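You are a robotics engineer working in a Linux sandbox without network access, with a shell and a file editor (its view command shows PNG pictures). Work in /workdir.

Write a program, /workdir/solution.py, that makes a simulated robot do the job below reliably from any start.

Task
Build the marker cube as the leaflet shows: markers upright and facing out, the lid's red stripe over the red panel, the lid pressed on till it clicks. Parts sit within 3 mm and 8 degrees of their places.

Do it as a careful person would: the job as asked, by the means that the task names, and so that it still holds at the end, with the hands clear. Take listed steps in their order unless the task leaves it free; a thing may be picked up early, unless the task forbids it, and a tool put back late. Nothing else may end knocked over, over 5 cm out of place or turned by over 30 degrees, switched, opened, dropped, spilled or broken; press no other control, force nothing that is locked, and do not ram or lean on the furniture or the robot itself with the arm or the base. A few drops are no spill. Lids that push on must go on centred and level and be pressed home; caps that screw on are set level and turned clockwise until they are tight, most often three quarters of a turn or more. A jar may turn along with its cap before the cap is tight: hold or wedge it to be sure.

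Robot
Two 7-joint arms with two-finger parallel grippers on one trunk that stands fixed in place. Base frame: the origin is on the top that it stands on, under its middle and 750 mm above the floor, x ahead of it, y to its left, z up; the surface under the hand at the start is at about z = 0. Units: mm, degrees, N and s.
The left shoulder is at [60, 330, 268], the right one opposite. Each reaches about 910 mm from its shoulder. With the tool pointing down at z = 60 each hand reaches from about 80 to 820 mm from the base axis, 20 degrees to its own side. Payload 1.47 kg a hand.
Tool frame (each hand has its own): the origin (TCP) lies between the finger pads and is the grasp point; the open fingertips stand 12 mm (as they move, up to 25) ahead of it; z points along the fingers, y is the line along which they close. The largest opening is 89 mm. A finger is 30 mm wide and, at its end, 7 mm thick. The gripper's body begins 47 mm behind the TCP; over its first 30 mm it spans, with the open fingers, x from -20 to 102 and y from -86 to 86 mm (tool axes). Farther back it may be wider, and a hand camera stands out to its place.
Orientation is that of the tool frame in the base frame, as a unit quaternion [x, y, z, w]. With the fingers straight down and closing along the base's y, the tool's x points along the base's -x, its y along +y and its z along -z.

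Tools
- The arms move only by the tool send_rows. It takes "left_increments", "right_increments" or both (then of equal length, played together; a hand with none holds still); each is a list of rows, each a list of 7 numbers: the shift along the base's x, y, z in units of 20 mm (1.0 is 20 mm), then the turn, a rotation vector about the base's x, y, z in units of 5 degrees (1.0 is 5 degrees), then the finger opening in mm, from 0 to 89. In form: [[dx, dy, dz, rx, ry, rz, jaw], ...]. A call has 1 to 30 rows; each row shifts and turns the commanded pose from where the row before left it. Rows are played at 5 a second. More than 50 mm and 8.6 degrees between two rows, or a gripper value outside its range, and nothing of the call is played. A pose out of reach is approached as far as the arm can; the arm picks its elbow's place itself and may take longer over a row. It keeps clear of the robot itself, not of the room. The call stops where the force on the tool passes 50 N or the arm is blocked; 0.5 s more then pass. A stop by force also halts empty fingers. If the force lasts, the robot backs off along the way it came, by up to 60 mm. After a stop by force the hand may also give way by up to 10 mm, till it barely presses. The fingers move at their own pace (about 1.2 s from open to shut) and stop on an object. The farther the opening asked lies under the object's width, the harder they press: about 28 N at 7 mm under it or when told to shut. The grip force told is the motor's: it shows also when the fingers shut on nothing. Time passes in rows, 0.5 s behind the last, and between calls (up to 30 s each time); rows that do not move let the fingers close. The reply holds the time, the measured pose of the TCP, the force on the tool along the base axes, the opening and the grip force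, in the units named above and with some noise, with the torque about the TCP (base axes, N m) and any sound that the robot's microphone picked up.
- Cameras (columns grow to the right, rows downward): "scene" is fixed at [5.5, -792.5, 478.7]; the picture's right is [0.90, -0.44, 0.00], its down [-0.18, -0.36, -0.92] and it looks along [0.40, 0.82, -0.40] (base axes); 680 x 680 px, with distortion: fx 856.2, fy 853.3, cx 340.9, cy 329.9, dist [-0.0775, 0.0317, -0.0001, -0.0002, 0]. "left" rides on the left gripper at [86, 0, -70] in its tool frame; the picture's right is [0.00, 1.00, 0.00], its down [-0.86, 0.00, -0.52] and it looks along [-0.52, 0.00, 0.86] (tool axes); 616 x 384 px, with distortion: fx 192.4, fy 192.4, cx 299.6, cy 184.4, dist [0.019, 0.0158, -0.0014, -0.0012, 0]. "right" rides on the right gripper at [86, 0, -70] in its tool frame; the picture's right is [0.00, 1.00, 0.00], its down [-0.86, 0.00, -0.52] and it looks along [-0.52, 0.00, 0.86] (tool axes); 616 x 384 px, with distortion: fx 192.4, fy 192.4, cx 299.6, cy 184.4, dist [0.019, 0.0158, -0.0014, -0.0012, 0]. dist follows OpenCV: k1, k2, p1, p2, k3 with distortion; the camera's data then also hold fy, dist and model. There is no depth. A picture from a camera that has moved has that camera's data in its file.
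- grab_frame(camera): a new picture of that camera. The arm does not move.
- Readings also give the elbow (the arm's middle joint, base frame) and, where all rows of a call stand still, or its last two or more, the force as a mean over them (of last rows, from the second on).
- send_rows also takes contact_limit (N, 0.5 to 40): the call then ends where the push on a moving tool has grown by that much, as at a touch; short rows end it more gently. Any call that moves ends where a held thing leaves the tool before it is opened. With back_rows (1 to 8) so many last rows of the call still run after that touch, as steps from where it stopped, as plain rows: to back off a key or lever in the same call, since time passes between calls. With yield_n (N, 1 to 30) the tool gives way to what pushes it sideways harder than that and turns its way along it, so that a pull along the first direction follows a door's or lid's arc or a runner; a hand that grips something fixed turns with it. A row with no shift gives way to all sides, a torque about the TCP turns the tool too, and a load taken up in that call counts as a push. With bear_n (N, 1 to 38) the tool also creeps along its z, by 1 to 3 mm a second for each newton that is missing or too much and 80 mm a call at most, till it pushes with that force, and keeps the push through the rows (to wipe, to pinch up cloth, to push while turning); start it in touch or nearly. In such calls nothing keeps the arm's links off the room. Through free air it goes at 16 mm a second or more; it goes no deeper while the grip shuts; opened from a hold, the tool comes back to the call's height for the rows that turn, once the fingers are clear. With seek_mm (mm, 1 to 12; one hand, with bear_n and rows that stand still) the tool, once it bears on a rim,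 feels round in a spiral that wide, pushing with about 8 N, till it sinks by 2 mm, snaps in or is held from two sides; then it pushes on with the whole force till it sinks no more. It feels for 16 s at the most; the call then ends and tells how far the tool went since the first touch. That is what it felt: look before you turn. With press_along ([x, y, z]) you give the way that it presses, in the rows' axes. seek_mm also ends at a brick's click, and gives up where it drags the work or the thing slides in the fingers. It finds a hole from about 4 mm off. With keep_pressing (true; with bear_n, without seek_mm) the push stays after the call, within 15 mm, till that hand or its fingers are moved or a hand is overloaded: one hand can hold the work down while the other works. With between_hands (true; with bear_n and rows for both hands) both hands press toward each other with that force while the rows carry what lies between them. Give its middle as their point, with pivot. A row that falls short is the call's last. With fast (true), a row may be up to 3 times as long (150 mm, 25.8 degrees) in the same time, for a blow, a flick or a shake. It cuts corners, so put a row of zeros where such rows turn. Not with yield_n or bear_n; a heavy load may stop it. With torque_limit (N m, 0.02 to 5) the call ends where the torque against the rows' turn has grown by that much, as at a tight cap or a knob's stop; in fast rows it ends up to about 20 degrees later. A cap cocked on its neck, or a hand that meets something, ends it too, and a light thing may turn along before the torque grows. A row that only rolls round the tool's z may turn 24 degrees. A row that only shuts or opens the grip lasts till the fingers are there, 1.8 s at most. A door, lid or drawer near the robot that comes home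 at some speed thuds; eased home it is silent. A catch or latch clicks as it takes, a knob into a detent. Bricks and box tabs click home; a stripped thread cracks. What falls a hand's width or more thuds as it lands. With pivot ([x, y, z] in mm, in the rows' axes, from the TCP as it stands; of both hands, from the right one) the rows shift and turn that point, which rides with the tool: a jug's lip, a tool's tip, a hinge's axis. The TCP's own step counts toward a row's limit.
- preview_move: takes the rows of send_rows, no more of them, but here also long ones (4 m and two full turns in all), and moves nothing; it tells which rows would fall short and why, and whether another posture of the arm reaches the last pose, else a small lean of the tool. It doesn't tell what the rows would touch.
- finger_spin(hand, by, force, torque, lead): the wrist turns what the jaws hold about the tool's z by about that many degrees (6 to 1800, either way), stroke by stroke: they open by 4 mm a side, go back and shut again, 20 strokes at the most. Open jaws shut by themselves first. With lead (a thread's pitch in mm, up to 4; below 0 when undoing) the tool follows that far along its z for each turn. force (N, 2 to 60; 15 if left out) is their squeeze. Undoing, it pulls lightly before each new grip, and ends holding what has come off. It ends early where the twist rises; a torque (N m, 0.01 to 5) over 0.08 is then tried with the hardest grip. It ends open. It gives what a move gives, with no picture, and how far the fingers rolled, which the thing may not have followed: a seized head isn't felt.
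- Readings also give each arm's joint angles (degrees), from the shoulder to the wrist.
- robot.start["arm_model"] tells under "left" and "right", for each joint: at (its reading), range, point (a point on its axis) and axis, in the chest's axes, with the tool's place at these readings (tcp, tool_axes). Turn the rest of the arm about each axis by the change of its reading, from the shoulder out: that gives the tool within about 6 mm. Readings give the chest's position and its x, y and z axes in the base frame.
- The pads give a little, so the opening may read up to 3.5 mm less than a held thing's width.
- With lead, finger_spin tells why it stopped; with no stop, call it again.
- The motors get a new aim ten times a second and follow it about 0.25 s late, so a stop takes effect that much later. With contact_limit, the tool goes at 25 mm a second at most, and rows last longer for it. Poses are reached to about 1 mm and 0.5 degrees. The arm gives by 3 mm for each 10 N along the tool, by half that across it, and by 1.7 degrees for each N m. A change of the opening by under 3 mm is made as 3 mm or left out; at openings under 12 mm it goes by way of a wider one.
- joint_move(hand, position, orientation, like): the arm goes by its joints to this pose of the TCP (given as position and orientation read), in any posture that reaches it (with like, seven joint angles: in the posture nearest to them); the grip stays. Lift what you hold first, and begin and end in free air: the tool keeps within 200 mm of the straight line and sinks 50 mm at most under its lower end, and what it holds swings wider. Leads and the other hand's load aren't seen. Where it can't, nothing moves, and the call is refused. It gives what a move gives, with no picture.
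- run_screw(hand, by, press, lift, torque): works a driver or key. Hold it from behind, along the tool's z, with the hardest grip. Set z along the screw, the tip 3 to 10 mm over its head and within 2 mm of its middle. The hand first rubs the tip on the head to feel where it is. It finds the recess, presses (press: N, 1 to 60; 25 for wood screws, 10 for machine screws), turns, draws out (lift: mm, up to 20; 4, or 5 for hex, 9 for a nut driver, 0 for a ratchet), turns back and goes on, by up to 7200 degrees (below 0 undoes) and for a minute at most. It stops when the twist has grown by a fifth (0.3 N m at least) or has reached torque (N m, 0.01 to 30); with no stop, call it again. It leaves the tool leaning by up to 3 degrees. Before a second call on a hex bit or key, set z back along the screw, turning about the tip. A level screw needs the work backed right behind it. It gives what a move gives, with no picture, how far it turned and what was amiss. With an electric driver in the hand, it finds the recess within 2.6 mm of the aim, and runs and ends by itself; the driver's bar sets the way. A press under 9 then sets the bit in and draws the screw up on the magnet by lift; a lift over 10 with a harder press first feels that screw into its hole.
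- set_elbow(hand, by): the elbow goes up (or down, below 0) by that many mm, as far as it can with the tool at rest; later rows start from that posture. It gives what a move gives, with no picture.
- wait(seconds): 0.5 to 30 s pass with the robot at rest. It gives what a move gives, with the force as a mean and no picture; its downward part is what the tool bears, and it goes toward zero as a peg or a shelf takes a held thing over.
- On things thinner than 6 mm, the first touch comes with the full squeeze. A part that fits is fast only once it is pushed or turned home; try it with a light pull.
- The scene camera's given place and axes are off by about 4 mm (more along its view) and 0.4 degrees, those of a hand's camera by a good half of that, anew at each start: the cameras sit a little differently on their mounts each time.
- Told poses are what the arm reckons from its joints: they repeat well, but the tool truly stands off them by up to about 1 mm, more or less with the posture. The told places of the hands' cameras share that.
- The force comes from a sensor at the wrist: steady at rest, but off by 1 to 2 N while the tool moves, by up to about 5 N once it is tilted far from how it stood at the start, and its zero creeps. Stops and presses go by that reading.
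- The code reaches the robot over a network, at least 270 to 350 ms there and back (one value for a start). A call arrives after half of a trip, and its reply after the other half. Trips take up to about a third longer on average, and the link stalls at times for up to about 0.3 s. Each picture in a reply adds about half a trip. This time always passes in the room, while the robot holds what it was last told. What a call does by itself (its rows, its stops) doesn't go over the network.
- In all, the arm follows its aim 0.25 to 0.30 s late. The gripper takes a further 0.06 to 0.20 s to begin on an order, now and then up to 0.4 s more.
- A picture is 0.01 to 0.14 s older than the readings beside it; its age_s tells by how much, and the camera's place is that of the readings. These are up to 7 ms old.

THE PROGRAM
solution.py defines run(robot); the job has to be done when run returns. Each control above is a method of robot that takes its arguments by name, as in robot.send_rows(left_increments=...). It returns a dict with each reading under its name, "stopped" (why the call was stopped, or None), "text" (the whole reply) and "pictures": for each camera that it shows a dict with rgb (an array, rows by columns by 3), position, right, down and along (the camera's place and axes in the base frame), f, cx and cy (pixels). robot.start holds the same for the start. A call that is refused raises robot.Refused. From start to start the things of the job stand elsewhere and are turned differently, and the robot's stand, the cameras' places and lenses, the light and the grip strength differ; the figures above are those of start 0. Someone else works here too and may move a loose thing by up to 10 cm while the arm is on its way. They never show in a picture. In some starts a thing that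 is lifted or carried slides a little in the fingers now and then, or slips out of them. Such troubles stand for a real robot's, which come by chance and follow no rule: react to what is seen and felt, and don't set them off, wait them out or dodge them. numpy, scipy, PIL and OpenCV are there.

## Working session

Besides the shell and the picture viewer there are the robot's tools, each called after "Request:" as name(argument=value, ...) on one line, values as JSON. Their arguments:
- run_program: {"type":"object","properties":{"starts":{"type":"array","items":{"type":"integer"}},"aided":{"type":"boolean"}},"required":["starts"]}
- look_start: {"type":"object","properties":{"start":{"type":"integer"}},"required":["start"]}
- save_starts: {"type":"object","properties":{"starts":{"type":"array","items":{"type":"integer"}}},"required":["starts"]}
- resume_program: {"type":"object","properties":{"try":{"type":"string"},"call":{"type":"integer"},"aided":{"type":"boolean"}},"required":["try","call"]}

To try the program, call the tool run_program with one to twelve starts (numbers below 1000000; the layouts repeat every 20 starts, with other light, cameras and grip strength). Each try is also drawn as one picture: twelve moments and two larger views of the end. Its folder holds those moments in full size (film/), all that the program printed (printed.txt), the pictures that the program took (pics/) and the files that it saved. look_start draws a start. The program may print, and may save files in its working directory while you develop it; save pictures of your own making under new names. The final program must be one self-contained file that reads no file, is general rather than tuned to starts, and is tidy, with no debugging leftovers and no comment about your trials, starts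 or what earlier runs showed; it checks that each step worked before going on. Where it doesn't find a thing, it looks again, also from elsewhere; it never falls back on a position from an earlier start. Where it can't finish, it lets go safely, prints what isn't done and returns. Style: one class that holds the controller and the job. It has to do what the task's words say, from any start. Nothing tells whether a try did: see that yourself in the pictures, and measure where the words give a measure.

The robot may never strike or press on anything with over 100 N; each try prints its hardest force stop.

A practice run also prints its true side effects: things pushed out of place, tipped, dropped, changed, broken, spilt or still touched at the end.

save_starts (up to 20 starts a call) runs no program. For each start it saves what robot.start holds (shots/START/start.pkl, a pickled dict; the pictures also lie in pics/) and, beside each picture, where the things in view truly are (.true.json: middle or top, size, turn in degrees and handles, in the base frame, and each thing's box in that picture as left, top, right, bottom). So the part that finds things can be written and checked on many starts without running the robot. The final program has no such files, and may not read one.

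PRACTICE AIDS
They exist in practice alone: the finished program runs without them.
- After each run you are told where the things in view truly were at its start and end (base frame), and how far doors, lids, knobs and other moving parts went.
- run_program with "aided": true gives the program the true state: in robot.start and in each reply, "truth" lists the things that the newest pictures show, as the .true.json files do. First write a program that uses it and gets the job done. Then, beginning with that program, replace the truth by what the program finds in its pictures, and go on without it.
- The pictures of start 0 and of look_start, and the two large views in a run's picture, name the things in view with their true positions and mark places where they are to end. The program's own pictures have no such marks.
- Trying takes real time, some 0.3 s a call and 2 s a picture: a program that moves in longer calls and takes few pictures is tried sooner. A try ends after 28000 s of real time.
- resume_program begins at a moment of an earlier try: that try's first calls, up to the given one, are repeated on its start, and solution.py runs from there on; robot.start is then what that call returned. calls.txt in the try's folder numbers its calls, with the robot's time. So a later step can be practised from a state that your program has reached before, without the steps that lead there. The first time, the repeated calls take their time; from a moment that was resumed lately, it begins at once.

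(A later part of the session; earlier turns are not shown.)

```bash
cd /workdir; cat src/n_job.py
```

```text
    # ------------------------------------------------------------ planning

    def effort(self, hand, pose, opening, obstacles):
        """How awkward it is for a hand to go down to a pose."""
        return (max(strain(hand, pose), strain(hand, raised(pose, 120))) + (180 - tilt(pose)) / 25
                + crowding(pose, opening, obstacles, self.back))

    def best_seating(self, hand, part, grip, obstacles):
        """The least effort with which a hand puts a part in, and the seat turned to suit it."""
        turned = [part.seat @ turn(z=spin) for spin in seat_turns(part)]
        efforts = [self.effort(hand, self.base.pose @ seat @ grip.pose, grip.opening, obstacles) for seat in turned]
        return min(efforts), turned[np.argmin(efforts)]

    def choose_grip(self, part, hands=HANDS):
        """The hand and the grip that make the least effort of taking a part and putting it in."""
        obstacles = {hand: obstacle_points(hand, self.bodies(part)) for hand in HANDS}
        plans = []
        for hand, grip in product(hands, grips(part)):
            pose = part.pose @ grip.pose
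            failures = sum(tried == hand and np.linalg.norm(step_between(place, pose)) < 35 for tried, place in part.failures)
            effort = self.effort(hand, pose, grip.opening, obstacles[hand])
            plans.append([effort + 1.5 * failures + 6 * grip.steep, hand, grip])
        if not plans:
            part.lost = True
            raise RuntimeError("it lies so that it can't be gripped")
        plans = sorted(plans, key=lambda plan: plan[0])[:20]
        for plan in (plan for plan in plans if not plan[2].steep):
            _, hand, grip = plan
            if grip.spin is not None:
                pose, taking = meeting(hand, part, grip, self.base)
                plan[0] += 2 + strain(hand, pose @ grip.pose) / 3
                hand, grip = OTHER[hand], taking
            plan[0] += self.best_seating(hand, part, grip, obstacles[hand])[0]
        log('plans', [(round(float(c), 1), h[0], round(tool_yaw(part.pose @ g.pose)), g.pitch) for c, h, g in sorted(plans, key=lambda plan: plan[0])[:4]])  #dev
        return min(plans, key=lambda plan: plan[0])[1:]

    def lookout(self, hand, pose):
        """A pose near the given one, and clear of the bench, with the camera more nearly over the work."""
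        pose = raised(pose, max(0, self.clear_height(hand) - 10 - pose[2, 3]))
        shifted = [shift(*aside * heading(tool_yaw(pose))) @ pose for aside in (65, 45, 25, 0)]
        obstacles = obstacle_points(hand, [])
        efforts = [strain(hand, pose) + crowding(pose, self.jaw[hand], obstacles, self.back) for pose in shifted]
        return shifted[np.argmin(efforts + 0.3 * np.arange(4))]

    # ------------------------------------------------------------ taking parts

    def close_on(self, hand, part, grip):
        """Comes down on a part from just short of it, shuts the fingers and checks what they hold."""
        goal = part.pose @ grip.pose
        self.move(hand, goal @ shift(z=-grip.depth - 4))
        self.feel(hand, goal @ shift(z=-grip.depth - 2), goal)
        if (inverse(self.pose(hand)) @ goal)[2, 3] > grip.spare:
            raise RuntimeError("the fingers met something on their way to it")
        self.set_jaw(hand, max(0, grip.width - 10))
        if not max(1, grip.width - 3.5) < self.opening(hand) < grip.width + 2:
            self.set_jaw(hand, grip.opening)
            raise RuntimeError("the fingers did not close on it properly")
        error = step_between(inverse(grip.pose), inverse(self.pose(hand)) @ part.pose)
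        hold = nudged(inverse(grip.pose), error * [1, 0, 1, 0, 1, 0])
        return SimpleNamespace(part=part, grip=grip, hold=hold, width=self.opening(hand),
                               rest=np.eye(4) if grip.spin is None else shift(*-middle(part)[:2]) @ part.pose)

    def pick_up(self, part):
        """Looks at a part from over it and from close by, grips it and lifts it; returns the hand."""
        hand, grip = self.choose_grip(part)
        self.park(OTHER[hand])
        part.failures.append((hand, part.pose @ grip.pose))
        self.jaw[hand] = 89.0
        views = [self.look_from(hand, self.lookout(hand, raised(part.pose @ grip.pose, 55)))]
        part.lost = not self.sight(part, views, likenesses(part) if part.kind == "post" else None)
        if not part.lost:
            part.failures.pop()
            hand, grip = self.choose_grip(part, [hand])
            part.failures.append((hand, part.pose @ grip.pose))
            self.jaw[hand] = float(grip.opening)
            self.travel(hand, part.pose @ grip.pose @ shift(z=-grip.depth - 10), self.pose(hand)[2, 3])
            views.append(self.look(hand))
            part.lost = not self.sight(part, views)
        if part.lost:
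            part.failures.pop()
            raise RuntimeError("it is not where it was")
        self.loads[hand] = self.close_on(hand, part, grip)
        part.failures.pop()
        self.move(hand, raised(self.pose(hand), 20), pace=5)
        return hand

    def hand_over(self, giver):
        """Shows a part that is held from the side to the other hand, which takes it from the top."""
        taker, load = OTHER[giver], self.loads[giver]
        part = load.part
        pose, grip = meeting(giver, part, load.grip, self.base)
        shown = pose @ load.grip.pose
        self.park(taker)
        self.travel(giver, tool_pose(shown[:3, 3], tool_yaw(shown)))
        self.move(giver, shown)
        self.jaw[taker] = 89.0
        far = part.pose @ grip.pose @ shift(z=-150)
        self.travel(taker, tool_pose(far[:3, 3], tool_yaw(far)))
        self.move(taker, far)
        self.move(taker, part.pose @ grip.pose @ shift(x=-50, z=-grip.depth - 55))
        others = [gripper_body(self.pose(giver), self.opening(giver))]
        views = [self.look(taker)]
        for close in (False, True):
            if not self.sight(part, views, others=others):
                raise RuntimeError("it can't be made out in the other hand")
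            load.hold = inverse(self.pose(giver)) @ part.pose
            if not close:
                self.jaw[taker] = float(grip.opening)
                self.move(taker, part.pose @ grip.pose @ shift(z=-grip.depth - 10))
                views.append(self.look(taker))
        taken = self.close_on(taker, part, grip)
        self.let_go(giver)
        self.loads[taker] = taken
        self.withdraw(giver)
        self.park(giver)
        self.move(taker, tool_pose(self.pose(taker)[:3, 3], tool_yaw(far)))
        return taker

    def set_down(self, hand):
        """Puts the load down on bare table, where there is room and both arms reach it well."""
        load, bodies = self.loads[hand], self.bodies()
        obstacles = obstacle_points(hand, bodies)

        def awkwardness(spot):
            room = min(gap(spot, body.pose) - np.linalg.norm(body.shape.high[:2]) for body in bodies)
            return gap(spot, self.pose(hand)) / 10 + max(0, 110 - room) + max(0, 260 - gap(spot, shift(*SHOULDERS[hand])))

        spot = min(self.spots or [shift(200)], key=awkwardness)
        goals = [spot @ turn(z=yaw) @ load.rest @ inverse(load.hold) for yaw in range(0, 360, 20)]
        goal = min(goals, key=lambda goal: self.effort(hand, goal, load.grip.opening, obstacles))
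        self.park(OTHER[hand])
        self.travel(hand, raised(goal, 30))
        self.feel(hand, raised(goal, -15))
        self.let_go(hand)
        self.move(hand, self.pose(hand) @ shift(z=-load.grip.depth - 10), pace=10)
        self.lift(hand)

    # ------------------------------------------------------------ putting parts in

    def over_seat(self, hand, seat, height, nudge=(0, 0)):
        """The hand's pose that has its load so high over the seat."""
        return self.base.pose @ shift(*nudge, height) @ seat @ inverse(self.loads[hand].hold)

    def shifted_over_seat(self, hand, seat, height, nudge):
        """The same by a shift alone, which puts the load's foot right however the hand leans."""
        foot = (self.pose(hand) @ self.loads[hand].hold)[:3, 3]
        return shift(*(apply(self.base.pose @ seat, (*nudge, height)) - foot)) @ self.pose(hand)

    def aim(self, hand, views):
        """Takes one more picture and fits both the load and the base to it."""
        views.append(self.look(hand))
        self.sight_load(hand, views[-1])
        self.base.lost = not self.sight(self.base, views)
        if self.base.lost:
            raise RuntimeError("the base is not where it was")

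    def height_over(self, part, seat):
        return (inverse(self.base.pose @ seat) @ part.pose)[2, 3]

    def lower(self, hand, seat):
        """Lowers the load till it touches; while it rests on an edge, tries again a little to the side."""
        part = self.loads[hand].part
        kind = KINDS[part.kind]
        for nudge in NUDGES:
            self.feel(hand, *(self.shifted_over_seat(hand, seat, height, nudge) for height in (kind.entry + 3.5, -8)))
            height = self.height_over(part, seat)
            log('INSERT', part.name, np.round(nudge, 1), 'height', height, (inverse(self.base.pose @ seat) @ part.pose)[:2, 3])  #dev
            if height < -5:
                self.aim(hand, [])
            if kind.seeks and height > kind.home:
                self.press(hand, bear_n=6, seek_mm=3)
                log('SEEK', part.name, 'height', self.height_over(part, seat), (inverse(self.base.pose @ seat) @ part.pose)[:2, 3])  #dev
                break
            if height < kind.home or abs(height - kind.entry) > 12:
                break
            self.move(hand, self.shifted_over_seat(hand, seat, max(height, kind.entry) + 6, nudge), pace=10)
        return self.height_over(part, seat) < kind.home

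    def put_in(self, hand):
        """Brings the load over its seat, lowers it till it is home, and lets go."""
        load = self.loads[hand]
        part, entry = load.part, KINDS[load.part.kind].entry
        self.park(OTHER[hand])
        seat = self.best_seating(hand, part, load.grip, obstacle_points(hand, self.bodies()))[1]
        self.travel(hand, self.lookout(hand, self.over_seat(hand, seat, entry)))
        views = []
        self.aim(hand, views)
        self.move(hand, self.over_seat(hand, seat, ROD_TOP + 18 - seat[2, 3]))
        if part.kind == "weight":
            self.move(hand, self.over_seat(hand, seat, entry + 18))
        self.aim(hand, views)
        self.feel(hand, self.over_seat(hand, seat, entry + 14), self.over_seat(hand, seat, entry + 7))
        if not self.lower(hand, seat):
            raise RuntimeError("it does not go in")
        if part.kind == "lid":
            self.press_lid(hand)
        self.let_go(hand)
        part.pose, part.lost = self.base.pose @ seat, True
        self.lift(hand)
        if not self.seated(part, [self.look(hand)]):
            raise RuntimeError("it is not seen in its seat")

    def press_lid(self, hand):
        for force in (30, 38):
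            self.press(hand, 3, bear_n=force)
            if self.clicked:
                return
        raise RuntimeError("it does not click")

    def seated(self, part, views):
        """Whether the views show a part in its seat; if so, it counts as a piece of the base from now on."""
        others = [body for body in self.bodies(self.base) if body is not part]
        whole = at(self.base, self.base.pose)
        whole.shape = shape(self.base.shape.solids + placed(part.shape.solids, part.seat))
        whole = settled(whole, views, others)
        others.append(at(self.base, whole.pose))
        expected = at(part, whole.pose @ part.seat)
        fitted = fit(expected, views, others, [1, 1, 4, 1, 1, 4], (4, 2.5, 1.5))
        error = step_between(expected.pose, fitted.pose)
        amiss = fitted.seen > 20 and (fitted.score < 0.4 or np.linalg.norm(error[:2]) > 2.5 or error[2] > 3.5)
        shown = agreement(expected, views, others) > 0.5 or (fitted.seen > 40 and fitted.score > 0.8)
        log('check', part.name, 'whole', whole.quality, step_between(self.base.pose, whole.pose).round(1), 'part', agreement(expected, views, others), fitted.score, fitted.seen, error)  #dev
        self.base.lost = whole.quality < RECOGNISED
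        if shown and not amiss and not self.base.lost:
            self.base.pose, self.base.shape, part.mounted = whole.pose, whole.shape, True
        return part.mounted

    # ------------------------------------------------------------ the job

    def recover(self):
        """Opens empty fingers and draws both hands back from the work."""
        meeting_hands = gap(*map(self.pose, HANDS)) < 220
        for hand in HANDS:
            with suppress(RuntimeError):
                if hand not in self.loads and self.jaw[hand] < 20:
                    self.set_jaw(hand, 22)
                if hand not in self.loads and meeting_hands:
                    self.withdraw(hand)
                self.lift(hand)

    def mount(self, part):
        taken = [other.seat for other in self.parts if other.mounted]
        part.seat = next(seat for seat in seats(part) if not any(np.allclose(seat, other) for other in taken))
        for _ in range(ATTEMPTS):
            log('====', part.name)  #dev
            try:
                for body in (self.base, part):
                    if body.lost or body.pose is None:
                        self.search(body)
                if part.mounted:
                    return
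                hand = next(iter(self.loads), None) or self.pick_up(part)
                if self.loads[hand].grip.steep:
                    self.set_down(hand)
                    continue
                if self.loads[hand].grip.spin is not None:
                    hand = self.hand_over(hand)
                self.put_in(hand)
                return
            except RuntimeError as trouble:
                print(f"{part.name}: {trouble}")
                log('TROUBLE', part.name, trouble)  #dev
                self.recover()
        raise RuntimeError(f"the {part.name} could not be put in")

    def build(self):
        try:
            self.survey()
            for part in self.parts:
                self.mount(part)
            print("The marker cube is built.")
        except (RuntimeError, self.robot.Refused) as trouble:
            print(f"Stopped: {trouble}. Not in place:", ", ".join(part.name for part in self.parts if not part.mounted))
        for hand in HANDS:
            with suppress(RuntimeError, self.robot.Refused):
                if hand in self.loads:
                    self.set_down(hand)
                self.park(hand)


def run(robot):
    CubeBuilder(robot).build()
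```

```bash
cd /workdir; cat src/m_arm.py
```

```text
# ---------------------------------------------------------------- the controller and the job

ATTEMPTS = 10               # for each part
NUDGES = [(0, 0), (0, 0), *(1.0 * heading(angle)[:2] for angle in (0, 180, 90, 270))]


class CubeBuilder:
    """Finds the parts, puts them in one by one and checks each step; a step that fails raises RuntimeError."""

    def __init__(self, robot):
        self.robot, self.reading = robot, robot.start
        self.jaw = {hand: 89.0 for hand in HANDS}
        self.offset = {hand: np.zeros(3) for hand in HANDS}
        self.correction = {hand: np.eye(4) for hand in HANDS}
        self.loads = {}
        self.base, self.parts, self.holders = make_base(), make_parts(), []
        self.back, self.spots, self.clicked = BENCH[1, 0], [], False

    # ------------------------------------------------------------ moving

    def pose(self, hand):
        """The hand's pose, in the same frame as the places that its camera is told to have."""
        pose = shift(*(self.reading[f"{hand}_position"] + self.offset[hand]))
        pose[:3, :3] = Rotation.from_quat(self.reading[f"{hand}_orientation"]).as_matrix()
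        return pose

    def opening(self, hand):
        return self.reading[f"{hand}_opening"]

    def play(self, hand, rows, **options):
        """Plays rows, keeps track of what the hands carry and says whether a touch ended the call."""
        self.reading = self.robot.send_rows(**{f"{hand}_increments": rows}, **options)
        log_move(self, hand, options)  #dev
        stopped = self.reading["stopped"] or ""
        self.clicked |= any(sound in str(self.reading.get("heard")) for sound in ("snap", "click"))
        for carrier, load in list(self.loads.items()):
            load.part.pose = self.pose(carrier) @ load.hold
            if self.opening(carrier) < load.width - 2.5 or (carrier == hand and "left the tool" in stopped):
                load.part.lost = True
                del self.loads[carrier]
                raise RuntimeError("it slipped out of the fingers")
        if stopped and not options:
            raise RuntimeError(f"the {hand} arm was stopped")
        return bool(stopped)

    def glide(self, hand, poses, pace=35.0, **options):
        """Moves along straight lines through the poses; says whether a touch ended the move."""
        rows, last = [], self.pose(hand)
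        self.goal = poses[-1]  #dev
        for pose in poses:
            step = step_between(last, pose)
            count = int(max(np.linalg.norm(step[:3]) / pace, np.linalg.norm(step[3:]) / 8.2)) + 1
            rows += [[*(step[:3] / count / 20).tolist(), *(step[3:] / count / 5).tolist(), self.jaw[hand]]] * count
            last = pose
        return any(self.play(hand, rows[first:first + 30], **options) for first in range(0, len(rows), 30))

    def feel(self, hand, *poses):
        """Moves slowly through the poses till something is touched; says whether it was."""
        return self.glide(hand, poses, 5.0, contact_limit=6)

    def move(self, hand, *poses, pace=35.0):
        """Moves through the poses, and back again if the last one can't be reached."""
        start = self.pose(hand)
        for remaining in (poses, poses[-1:]):
            self.glide(hand, remaining, pace)
            if abs(step_between(poses[-1], self.pose(hand))).max() < 5:
                return
            self.raise_elbow(hand)
        self.glide(hand, [start], pace)
        raise RuntimeError(f"the {hand} arm fell short")

    def raise_elbow(self, hand):
        """Brings back an elbow that has wandered to the side."""
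        if abs(self.reading[f"{hand}_joint angles"][2]) > 30:
            with suppress(self.robot.Refused):
                self.reading = self.robot.set_elbow(hand=hand, by=200)
            log_move(self, hand, 'elbow')  #dev

    def set_jaw(self, hand, opening):
        self.jaw[hand] = float(opening)
        self.play(hand, [[0] * 6 + [self.jaw[hand]]])

    def press(self, hand, rows=1, **options):
        self.play(hand, [[0] * 6 + [self.jaw[hand]]] * rows, **options)

    def let_go(self, hand):
        self.set_jaw(hand, self.loads.pop(hand).grip.opening)

    def clear_height(self, hand):
        """The TCP's height at which the fingers and what they carry pass over everything."""
        load = self.loads.get(hand)
        if load is None:
            return CLEAR_HEIGHT + 28
        corners = list(product(*zip(load.part.shape.low, load.part.shape.high)))
        return CLEAR_HEIGHT + max(28, self.pose(hand)[2, 3] - apply(self.pose(hand) @ load.hold, corners)[:, 2].min())

    def lift(self, hand):
        missing = self.clear_height(hand) - self.pose(hand)[2, 3]
        if missing > 5:
            self.move(hand, raised(self.pose(hand), missing), pace=20)

    def travel(self, hand, goal, height=None):
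        for leg in route(hand, self.pose(hand), goal, height or self.clear_height(hand)):
            self.move(hand, *leg)
            if self.pose(hand)[2, 3] > CLEAR_HEIGHT:
                self.raise_elbow(hand)

    def unwind(self, hand):
        """Goes by the joints to the parking place, into the arm's natural posture."""
        goal, side = PARKED[hand], SIDE[hand]
        like = [-side * azimuth(hand, goal), -40, 0, 135, 0, 85, side * twist(hand, goal)]
        orientation = Rotation.from_matrix(goal[:3, :3]).as_quat()
        with suppress(self.robot.Refused):
            self.reading = self.robot.joint_move(hand=hand, position=goal[:3, 3].tolist(),
                                                 orientation=orientation.tolist(), like=np.array(like).tolist())
        self.goal = goal; log_move(self, hand, 'joint')  #dev

    def withdraw(self, hand):
        """Takes a hand back from the other one and turns its fingers down."""
        self.move(hand, self.pose(hand) @ shift(z=-70))
        self.move(hand, tool_pose(self.pose(hand)[:3, 3] + (0, 60 * SIDE[hand], 0), tool_yaw(self.pose(hand))))

    def park(self, hand):
        if gap(self.pose(hand), PARKED[hand]) > 20:
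            self.travel(hand, PARKED[hand])
        if abs(self.reading[f"{hand}_joint angles"][2]) > 60:
            self.unwind(hand)

    # ------------------------------------------------------------ looking

    def look(self, hand):
        picture = self.robot.grab_frame(camera=hand)["pictures"][hand]
        tool = told_camera(picture) @ inverse(CAMERA_MOUNT)
        self.offset[hand] += 0.25 * (tool - self.pose(hand))[:3, 3]
        loads = [at(load.part, tool @ load.hold) for carrier, load in self.loads.items() if carrier == hand]
        view = make_view(picture, told_camera(picture) @ self.correction[hand], gripper_body(tool, self.opening(hand)), loads)
        log_view(self, hand, view, picture)  #dev
        return view

    def look_from(self, hand, pose):
        self.travel(hand, pose)
        return self.look(hand)

    def bodies(self, besides=None):
        """What is known to be on the bench."""
        absent = [besides, *(load.part for load in self.loads.values())]
        loose = [part for part in self.parts if not part.mounted and not part.lost]
        return [body for body in [self.base, *loose, *self.holders]
                if body.pose is not None and all(body is not other for other in absent)]

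    def look_over(self, hand):
        """Views of the hand's half of the bench."""
        self.park(OTHER[hand])
        return [self.look_from(hand, pose) for pose in SURVEY[hand]]

    def look_round(self, hand, place):
        """Views of a place from three sides."""
        views = []
        for roll in (-110, -20, 70):
            yaw = azimuth(hand, shift(*place)) + 180 + SIDE[hand] * roll
            spot = np.clip((place - 10 * heading(yaw))[:2], (260, -560), (430, 600))
            outward = spot - SHOULDERS[hand][:2]
            spot = SHOULDERS[hand][:2] + unit(outward) * min(np.linalg.norm(outward), 620)
            views.append(self.look_from(hand, tool_pose((*spot, 215), yaw)))
        return views

    def spot(self, body, views, low, high, least=RECOGNISED, volume=None):
        """Searches the views for a body between two corners of the ground; says whether it was found."""
        volume = colour_volume(views, low, high) if volume is None else volume
        found = find(body, views, self.bodies(body), volume, low)
        log('spot', body.name, found and (P(found.pose), round(found.quality, 2)))  #dev
        if found is None or found.quality < least:
            return False
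        body.pose, body.lost = found.pose, False
        return True

    def search(self, body):
        """Looks for a body round the place where it was last, then all over the bench."""
        hand, views = "left" if body.pose is None or body.pose[1, 3] > 0 else "right", []
        if body.pose is not None:
            self.park(OTHER[hand])
            place = middle(body)
            views = self.look_round(hand, place)
            near = body is not self.base and gap(body.pose, self.base.pose) < 90
            if near and (body.kind != "lid" or self.clicked) and self.seated(body, views):
                return
            low, high = np.clip([place[:2] - 180, place[:2] + 180], *BENCH)
            if self.spot(body, views, low, high, CERTAIN):
                return
        for looker in (OTHER[hand], hand):
            views += self.look_over(looker)
        if not self.spot(body, views, *BENCH):
            raise RuntimeError(f"the {body.name} is nowhere to be seen")

    def sight(self, body, views, starts=None, others=()):
        """Fits a body to close views; says whether it is where it was thought to be."""
        fitted = settled(body, views, [*self.bodies(body), *others], starts)
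        log('sight', body.name, P(fitted.pose), 'moved', step_between(body.pose, fitted.pose).round(1), 'q', fitted.quality, fitted.score, fitted.seen)  #dev
        if fitted.quality < (CONFIRMED if len(views) > 1 else GLIMPSED):
            return False
        body.pose = fitted.pose
        return True

    def sight_load(self, hand, view):
        """Finds how the carried part lies in the fingers, where it may have slid down."""
        load, tool = self.loads[hand], view.gripper.pose
        bare, others = SimpleNamespace(**{**vars(view), "loads": ()}), self.bodies()
        slides = np.arange(-7, 19)
        guesses = [at(load.part, raised(tool @ load.hold, -slide)) for slide in slides]
        evidence = np.array([height_evidence(guess, bare, others) for guess in guesses])
        best = np.argmax(np.maximum(evidence, 0.45) - 0.005 * abs(slides))
        frame = tool_pose(apply(tool, 12 * UP), tool_yaw(tool))
        fitted = fit(guesses[best], [bare], others, [0.15, 0.5, 0.5, 0.3, 0.15, 0.3], (2, 1.5), frame)
        log('load', step_between(inverse(load.grip.pose), inverse(tool) @ fitted.pose), 'slide', slides[best], evidence[best], evidence[7], fitted.score, fitted.seen)  #dev
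        view.loads = [fitted if fitted.score > 0.7 and fitted.seen > 15 else guesses[best]]
        load.hold = inverse(tool) @ view.loads[0].pose

    def calibrate(self, hand):
        """Looks at the base from several sides and heights to find where the hand's camera truly sits."""
        self.park(OTHER[hand])
        views = []
        for roll, back, height in ((-120, 20, 300), (-90, 60, 145), (-30, 10, 145), (30, 60, 145), (90, 10, 145), (100, 40, 300)):
            yaw = azimuth(hand, self.base.pose) + 180 + SIDE[hand] * roll
            views.append(self.look_from(hand, tool_pose(self.base.pose[:3, 3] + back * heading(yaw) + height * UP, yaw)))
        level = at(self.base, shift(*self.base.pose[:2, 3]) @ turn(z=bearing(self.base.pose[:, 0])))
        correction, pose, score = fit_camera(level, views, self.bodies(self.base))
        log('calibrate', hand, step_between(np.eye(4), correction), P(pose), score)  #dev
        if score > 0.8:
            self.correction[hand], self.base.pose = self.correction[hand] @ correction, pose
        return score > 0.8

    def survey(self):
        """Sets the arms in order, calibrates both cameras on the base and notes where the parts are."""
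        for hand in HANDS:
            self.move(hand, raised(self.pose(hand), max(0, 340 - self.pose(hand)[2, 3])))
        for hand in HANDS:
            self.unwind(hand)
        views = {hand: self.look_over(hand) for hand in HANDS}
        if not self.spot(self.base, sum(views.values(), []), *BENCH):
            self.search(self.base)
        for hand in HANDS[::-1]:
            for _ in range(3):
                if self.calibrate(hand):
                    break
                self.search(self.base)
            else:
                raise RuntimeError(f"the {hand} camera could not be calibrated")
            for view in views[hand]:
                view.camera = view.camera @ self.correction[hand]
        views = sum(views.values(), [])
        volume = colour_volume(views, *BENCH)
        for part in self.parts[::-1]:
            if self.spot(part, views, *BENCH, volume=volume) and part.kind == "panel" and tilt(part.pose) < 10:
                self.holders.append(SimpleNamespace(shape=rails_shape(), pose=part.pose))
        self.spots = bare_spots(volume, BENCH[0])
        log('spots', len(self.spots))  #dev
        self.back = max(body.pose[0, 3] for body in self.bodies()) + 25
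```

```bash
cd /workdir; cat src/h_plan.py src/g_find.py
```

```text
# ---------------------------------------------------------------- the arms

HANDS = ("left", "right")
OTHER = {"left": "right", "right": "left"}
SIDE = {"left": 1, "right": -1}
SHOULDERS = {hand: np.array([60.0, 330.0 * SIDE[hand], 268.0]) for hand in HANDS}
PARKED = {hand: tool_pose((250, 530 * SIDE[hand], 340), 120 * SIDE[hand]) for hand in HANDS}
SURVEY = {hand: [tool_pose((x, y * SIDE[hand], z), yaw * SIDE[hand])
                 for x, y, z, yaw in ((330, 400, 300, 90), (300, 380, 220, 180), (330, 200, 220, 90), (330, 130, 240, 0))]
          for hand in HANDS}
CLEAR_HEIGHT = 128.0        # over everything on the bench, the finished cube included


def azimuth(hand, pose):
    return bearing(pose[:3, 3] - SHOULDERS[hand])


def twist(hand, pose):
    """How far the wrist is rolled from its middle, where the camera is on the side away from the shoulder."""
    return wrap(tool_yaw(pose) - azimuth(hand, pose) - 180)


def route(hand, start, goal, height):
    """Short legs that lead up to a height, across and down, rolling the wrist the way that keeps it off its limit."""
    first, last = (raised(pose, max(0, height - pose[2, 3])) for pose in (start, goal))
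    roll = twist(hand, last) - twist(hand, first)
    leans = [turn(z=-tool_yaw(pose)) @ shift(*-pose[:3, 3]) @ pose for pose in (first, last)]
    count = int(max(abs(roll) / 32, gap(first, last) / 135)) + 1
    poses = []
    for share in np.arange(1, count + 1) / count:
        place = shift(*(first[:3, 3] * (1 - share) + last[:3, 3] * share))
        yaw = azimuth(hand, place) + 180 + twist(hand, first) + share * roll
        poses.append(place @ turn(z=yaw) @ nudged(leans[0], share * step_between(*leans)))
    return ([[first]] * int(first[2, 3] > start[2, 3] + 3) + [poses[index:index + 2] for index in range(0, count, 2)]
            + [[goal]] * int(last[2, 3] > goal[2, 3]))


def strain(hand, pose):
    """How near a pose brings the arm, elbow up, to the ends of its reach and travel or to the other shoulder."""
    along = pose[:3, 2]
    wrist = pose[:3, 3] - 247 * along - SHOULDERS[hand]
    outward = heading(bearing(wrist))
    joint = wrist - 76 * unit(outward - (outward @ along) * along)
    span = np.linalg.norm(joint)
    bend = np.arccos(np.clip((span ** 2 + 360 ** 2 - 298 ** 2) / (2 * span * 360), -1, 1))
    slope = np.arcsin(joint[2] / span) - bend - np.radians(12.4)
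    hinge = np.cross(np.cos(slope) * outward + np.sin(slope) * UP, along)
    flex = np.degrees(np.arcsin(np.linalg.norm(hinge)))
    flipped = hinge @ np.cross(UP, outward) < -0.15
    roll = SIDE[hand] * np.degrees(np.arctan2(hinge @ pose[:3, 0], -hinge @ pose[:3, 1]))
    apart = gap(pose @ shift(z=-90), shift(*SHOULDERS[OTHER[hand]]))
    excess = [(145 - span) / 8, (120 - span) / 2, (span - 590) / 20, (span - 625) / 2, (22 - flex) / 4, 4 * flipped,
              (roll - 95) / 15, (-roll - 130) / 10, (abs(roll) - 152) / 2, (205 - apart) / 3]
    return np.maximum(excess, 0).sum() + abs(roll + 50) / 300 + span / 1000


# ---------------------------------------------------------------- choosing grips

def gripper_blocks(opening):
    """The gripper as blocks seen along the fingers, mirrored in y: middle, half sizes and how far ahead they end."""
    inner, tip = opening / 2, finger_reach(opening)
    return np.array([(0, inner + 3.5, 15, 3.5, tip), (0, inner + 7, 15, 7, tip - 13), (0, inner + 22, 15, 17, tip - 37),
                     (0, inner + 34, 15, 14, -35), (0, 0, 30, 53, -47), (90, 0, 16, 15, -58), (55, 0, 25, 7, -80),
                     (-40, 0, 14, 17, -87), (0, 0, 45, 45, -153)])


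def obstacle_points(hand, bodies):
    """Points all over the bodies, the arms' columns, the other arm's shoulder and the pole between them."""
    columns = [(SHOULDERS[hand], 62, 0), (SHOULDERS[OTHER[hand]], 62, 0), (SHOULDERS[OTHER[hand]], 108, 180), (UP, 30, 0)]
    points = [place * [1, 1, 0] + radius * heading(angle) + height * UP for place, radius, foot in columns
              for angle in range(0, 360, 10) for height in range(foot, 360, 20)]
    for body in bodies:
        inside = [grid_in(solid.centre - solid.half, solid.centre + solid.half, 8) for solid in body.shape.solids]
        points += list(apply(body.pose, np.vstack([body.shape.edges[::3, :3], *inside])))
    return np.array(points)


def crowding(pose, opening, obstacles, back):
    """How near the gripper comes to obstacles on its way to a pose, and to the clutter behind x = back."""
    blocks = gripper_blocks(opening)
    local = apply(inverse(pose), obstacles)
    local = local[(abs(local[:, :2]) < 125).all(1) & (local[:, 2] < 45)]
    local[:, 1] = abs(local[:, 1])
    aside = (abs(local[:, None, :2] - blocks[:, :2]) - blocks[:, 2:4]).max(-1)
    room = np.maximum(aside, local[:, None, 2] - blocks[:, 4]).min(initial=50)
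    corners = apply(pose, [(x + a * wide, b * (y + long), front) for x, y, wide, long, front in blocks for a, b in CORNERS])
    beyond = np.max(corners[:, 0] - 0.7 * corners[:, 2]) - back
    room = min(room, corners[2 * len(CORNERS):, 2].min() - BOARD)
    return max(0, 12 - room) / 8 + max(0, 4 - room) * 1.5 + max(0, beyond) / 12


def top_grip(part, yaw, pitch=0, higher=0):
    """A grip from the top, with which a part can be put in unless it is steep; pose is the tool's in the part's frame."""
    kind = KINDS[part.kind]
    tips = tool_pose(UP * (kind.tips + higher + 0.17 * abs(pitch)), yaw, pitch)
    return SimpleNamespace(pose=tips @ shift(z=-finger_reach(kind.width)), width=kind.width, opening=kind.opening,
                           depth=part.shape.high[2] - kind.tips + 0.2 * abs(pitch), spare=4, spin=None,
                           pitch=pitch,  #dev
                           steep=abs(pitch) > kind.pitch)


def side_grip(part, spin, roll=0, pitch=0):
    """A grip from the side, which leaves the top free for the other hand unless it is steep."""
    side = SIDE_GRIPS[part.kind]
    place = (0, 0.17 * abs(pitch) - side.past, side.height + 0.2 * pitch)
    tips = turn(z=spin) @ tool_pose(place, -90, 90 + pitch) @ turn(z=roll)
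    return SimpleNamespace(pose=tips @ shift(z=-finger_reach(side.width)), width=side.width, opening=side.opening,
                           depth=part.shape.high[1] + side.past + 0.2 * abs(pitch), spare=side.past, spin=spin,
                           pitch='s%d' % pitch,  #dev
                           steep=pitch != 0)


def grips(part):
    """The grips with which the fingers point roughly down on a part as it rests."""
    kind = KINDS[part.kind]
    if tilt(part.pose) < 45:
        found = [top_grip(part, yaw, pitch) for yaw in kind.turns for pitch in (0, -20, 20, -35, 35, -50, 50)]
        return [grip for grip in found if not (grip.steep and part.kind == "panel")]
    if tilt(part.pose) > 135 or part.kind == "lid":
        return []
    spin = min(kind.turns, key=lambda spin: (part.pose @ side_grip(part, spin).pose)[2, 2])
    pitches = (0,) if part.kind == "panel" else (0, -20, 20, -35, 35)
    return [side_grip(part, spin, roll, pitch) for roll in (0, 180) for pitch in pitches]


def meeting(giver, part, grip, base):
    """Where a part is handed over, leaning toward the other hand and away from the base; and that hand's grip."""
    spin = (0 if giver == "left" else 180) - grip.spin
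    place = max((shift(270, y * SIDE[giver], 160) for y in (0, 120)), key=lambda place: gap(place, base.pose))
    return place @ turn(x=45 * SIDE[giver]) @ turn(z=spin), top_grip(part, 180 - spin, higher=2)


def seat_turns(part):
    """The turns about its own axis with which a part fits its seat."""
    return KINDS[part.kind].turns if part.kind in ("weight", "post") else (0,)

# ---------------------------------------------------------------- finding parts

CELL = 4.0                                                  # the step of the search grid
BENCH = np.array([[110.0, -600.0], [540.0, 680.0]])         # corners of the ground that is searched
SIGHT = 480.0                                               # farther off, a part is too small in a picture
GLIMPSED = 0.3                                              # the least quality of a fit to a single view
RECOGNISED = 0.38                                           # the same for a search
CONFIRMED = 0.45                                            # the same for several close views
CERTAIN = 0.62                                              # with such a fit, a search ends


def unhidden(view, points):
    """The pixels of points, and which of them are in the picture, near enough and clear of the fingers."""
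    pixels = project(view, points)
    near = np.linalg.norm(points - view.camera[:3, 3], axis=-1) < SIGHT
    return pixels, near & in_picture(view, pixels, 1) & (sample(view.hidden, pixels) < 0.5)


def colour_volume(views, low, high):
    """How well the views together show each colour in each cell of a grid: an array by colour, z, x and y."""
    x, y, z = np.arange(low[0], high[0], CELL), np.arange(low[1], high[1], CELL), np.arange(0, 124, CELL)
    volume = np.zeros((UNSURE, len(z), len(x), len(y)), np.float32)
    for level, height in enumerate(z):
        cells = np.stack(np.meshgrid(x, y, height, indexing="ij"), -1)[:, :, 0]
        total, count = 0.0, 0.5
        for view in views:
            pixels, seen = unhidden(view, cells)
            total, count = total + colours_at(view, pixels) * seen[..., None], count + seen
        volume[:, level] = np.moveaxis(total[..., :UNSURE], -1, 0) / count
    return volume


def bare_spots(volume, low):
    """Places within easy reach where the volume shows plain table all round."""
    bare = cv2.blur(volume[LIGHT, 0], (19, 19)) > 0.5
    bare &= cv2.dilate(cv2.blur(volume[DARK, 0], (3, 3)), np.ones((19, 19))) < 0.2
    spots = low + 7 * CELL * np.argwhere(bare[::7, ::7])
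    return [shift(x, y) for x, y in spots if 160 < x < 400 and abs(y) < 520]


def depth_in(solid, points):
    """How far points lie inside a solid; below zero they are outside."""
    offset = abs(points - solid.centre)
    if solid.bore is None:
        return (solid.half - offset).min(-1)
    radius = np.linalg.norm(offset[:, :2], axis=1)
    return np.min([solid.half[2] - offset[:, 2], solid.half[0] - radius, radius - (solid.bore or -np.inf)], axis=0)


def grid_in(low, high, spacing):
    axes = [(a + b) / 2 + spaced((b - a) / 2, spacing) for a, b in zip(low, high)]
    return np.array(list(product(*axes)))


def pattern(body):
    """Points that tell a body: (colour, weight, points) for each of its colours and for the air around it."""
    solids, groups = body.shape.solids, []
    colours = [body.colour] if body.colour else {solid.colour for solid in solids} - {UNSURE}
    for colour in colours:
        inside = []
        for index, solid in enumerate(solids):
            if solid.colour == colour:
                points = grid_in(solid.centre - solid.half, solid.centre + solid.half, CELL)
                keep = depth_in(solid, points) >= 0
                for later in solids[index + 1:]:
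                    keep &= (later.colour == colour) | (depth_in(later, points) < -2.5)
                inside += list(points[keep])
        groups += [(colour, 1 / len(colours), np.array(inside))] if inside else []
    if body.colour:
        points = grid_in(body.shape.low - 10, body.shape.high + 10, CELL)
        depth = np.max([depth_in(solid, points) for solid in solids], axis=0)
        groups.append((body.colour, -0.7, points[(depth < -5) & (depth > -10)]))
    chance = np.random.default_rng(0)
    return [(colour, weight, chance.permutation(points)[:150]) for colour, weight, points in groups]


def rests(body):
    """The ways in which a body may rest on the table, a board or the cube, with its middle over the origin."""
    standing = {"weight": [0], "post": range(0, 90, 30), "panel": range(0, 180, 10)}.get(body.kind, range(0, 360, 8))
    lying = {"weight": range(0, 360, 20), "post": range(0, 180, 8), "panel": range(0, 180, 15)}.get(body.kind, [])
    on_side = shift(0, body.shape.high[2] / 2, body.shape.high[1]) @ turn(x=90)
    floors = [0, BOARD] + {"base": [], "lid": [ROD_TOP - 4]}.get(body.kind, [SILL_TOP])
    poses = [turn(z=yaw) for yaw in standing] + [turn(z=yaw) @ on_side for yaw in lying]
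    return [raised(pose, floor) for pose in poses for floor in floors]


def candidates(body, volume, low, count):
    """The poses at which the colours in the volume fit a body best, standing or lying."""
    margin, size = 22, volume.shape[2:]
    padded = np.pad(volume, ((0, 0), (0, 0), (margin, margin), (margin, margin)))
    poses = rests(body)
    standing = np.array([tilt(pose) < 45 for pose in poses])
    groups, scores = pattern(body), np.zeros((len(poses), *size), np.float32)
    for score, pose in zip(scores, poses):
        for colour, weight, points in groups:
            cells = np.round(apply(pose, points) / CELL).astype(int) + [margin, margin, 0]
            cells = cells[(cells[:, 2] >= 0) & (cells[:, 2] < volume.shape[1])]
            score += weight / len(cells) * sum(padded[colour, z, x:x + size[0], y:y + size[1]] for x, y, z in cells)
    found = []
    for _ in range(count):
        index, x, y = np.unravel_index(scores.argmax(), scores.shape)
        found.append(shift(*(low + CELL * np.array([x, y]))) @ poses[index])
        scores[standing == standing[index], max(x - 5, 0):x + 6, max(y - 5, 0):y + 6] = -1
    return found


def agreement(body, views, others):
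    """How well the pictures show the body's colours where it would be seen."""
    points = apply(body.pose, grid_in(body.shape.low, body.shape.high, max(body.shape.high - body.shape.low) / 12))
    matches = [np.zeros(5)]
    for view in views:
        pixels, seen = unhidden(view, points)
        _, colour, owner = cast([body, *others], view.camera[:3, 3], unit(points[seen] - view.camera[:3, 3]))
        shown = (owner == 0) & (colour == body.colour if body.colour else colour != UNSURE)
        matches.append(colours_at(view, pixels[seen])[np.arange(len(colour)), colour][shown])
    return float(np.mean(np.concatenate(matches)))


def middle(body):
    return apply(body.pose, (body.shape.low + body.shape.high) / 2)


def at(body, pose):
    return SimpleNamespace(**{**vars(body), "pose": pose})


def overlaps(body, others):
    """Whether a good part of a body lies where others are."""
    points = apply(body.pose, pattern(body)[0][2])
    depths = [depth_in(solid, apply(inverse(other.pose), points)) for other in others for solid in other.shape.solids
              if solid.colour != UNSURE and np.linalg.norm(middle(other) - middle(body)) < 150]
    return bool(depths) and np.mean(np.max(depths, axis=0) > -1.5) > 0.3


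def likenesses(body):
    """The poses from which a fit has to start to tell which way round a body is."""
    centre = shift(*(body.shape.low + body.shape.high) / 2)
    standing = tilt(body.pose) < 45
    spins = {"panel": (0, 180), "post": (0, -22, 22, 45) if standing else (0,)}.get(body.kind, (0,))
    rolls = (0,) if standing else {"weight": (0, 180), "panel": (0, 90, 180, 270)}.get(body.kind, (0,))
    return [body.pose @ centre @ turn(z=spin) @ turn(y=roll) @ inverse(centre) for spin in spins for roll in rolls]


def levelled(body):
    """The pose at which a body rests flat on the table or a board, if it nearly does."""
    upward, centre = body.pose[2, :3], middle(body)
    axis = np.argmax(abs(upward))
    lean = np.degrees(np.cross(body.pose[:3, axis] * np.sign(upward[axis]), UP))
    bottom = centre[2] - (body.shape.high - body.shape.low)[axis] / 2
    floor = BOARD if bottom > BOARD / 2 else 0
    if np.linalg.norm(lean) > (2.5 if body.kind in ("base", "lid") else 6) or abs(bottom - floor) > 4:
        return None
    return shift(*centre + (floor - bottom) * UP) @ turn(*lean) @ shift(*-centre) @ body.pose


def rated(body, views, others):
    body.quality = body.score * agreement(body, views, others)
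    return body


def settled(body, views, others, starts=None):
    """Fits a roughly placed body; its quality, from 0 to 1, says how much the result looks like it."""
    spreads = [10, 10, 6, 3, 3, 10] if len(views) > 1 else [10, 10, 1, 1.5, 1.5, 10]
    fits = [fit(at(body, pose), views, others, spreads, (7, 4, 2.5, 1.5), shift(*middle(body)))
            for pose in starts or [body.pose]]
    body = max((rated(fitted, views, others) for fitted in fits), key=lambda fitted: fitted.quality)
    level = levelled(body)
    if level is not None:
        body = fit(at(body, level), views, others, [3, 3, 0.5, 0, 0, 3], (2.5, 1.5), shift(*middle(body)))
    return rated(body, views, others)


def find(body, views, others, volume, low):
    """The body where it fits the pictures best and nothing else is, or None."""
    rough = [at(body, pose) for pose in candidates(body, volume, low, 30)]
    found = []
    for guess in [guess for guess in rough if not overlaps(guess, others)][:8]:
        showing = [view for view in views if unhidden(view, middle(guess)[None])[1][0]]
        showing.sort(key=lambda view: np.linalg.norm(view.camera[:3, 3] - middle(guess)))
        fitted = settled(guess, showing[:1 if body.kind == "base" else 5], others, likenesses(guess))
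        if fitted.quality > RECOGNISED and not overlaps(fitted, others):
            found.append(fitted)
            if fitted.quality > CERTAIN + 0.1:
                break
    return max(found, key=lambda fitted: fitted.quality, default=None)
```

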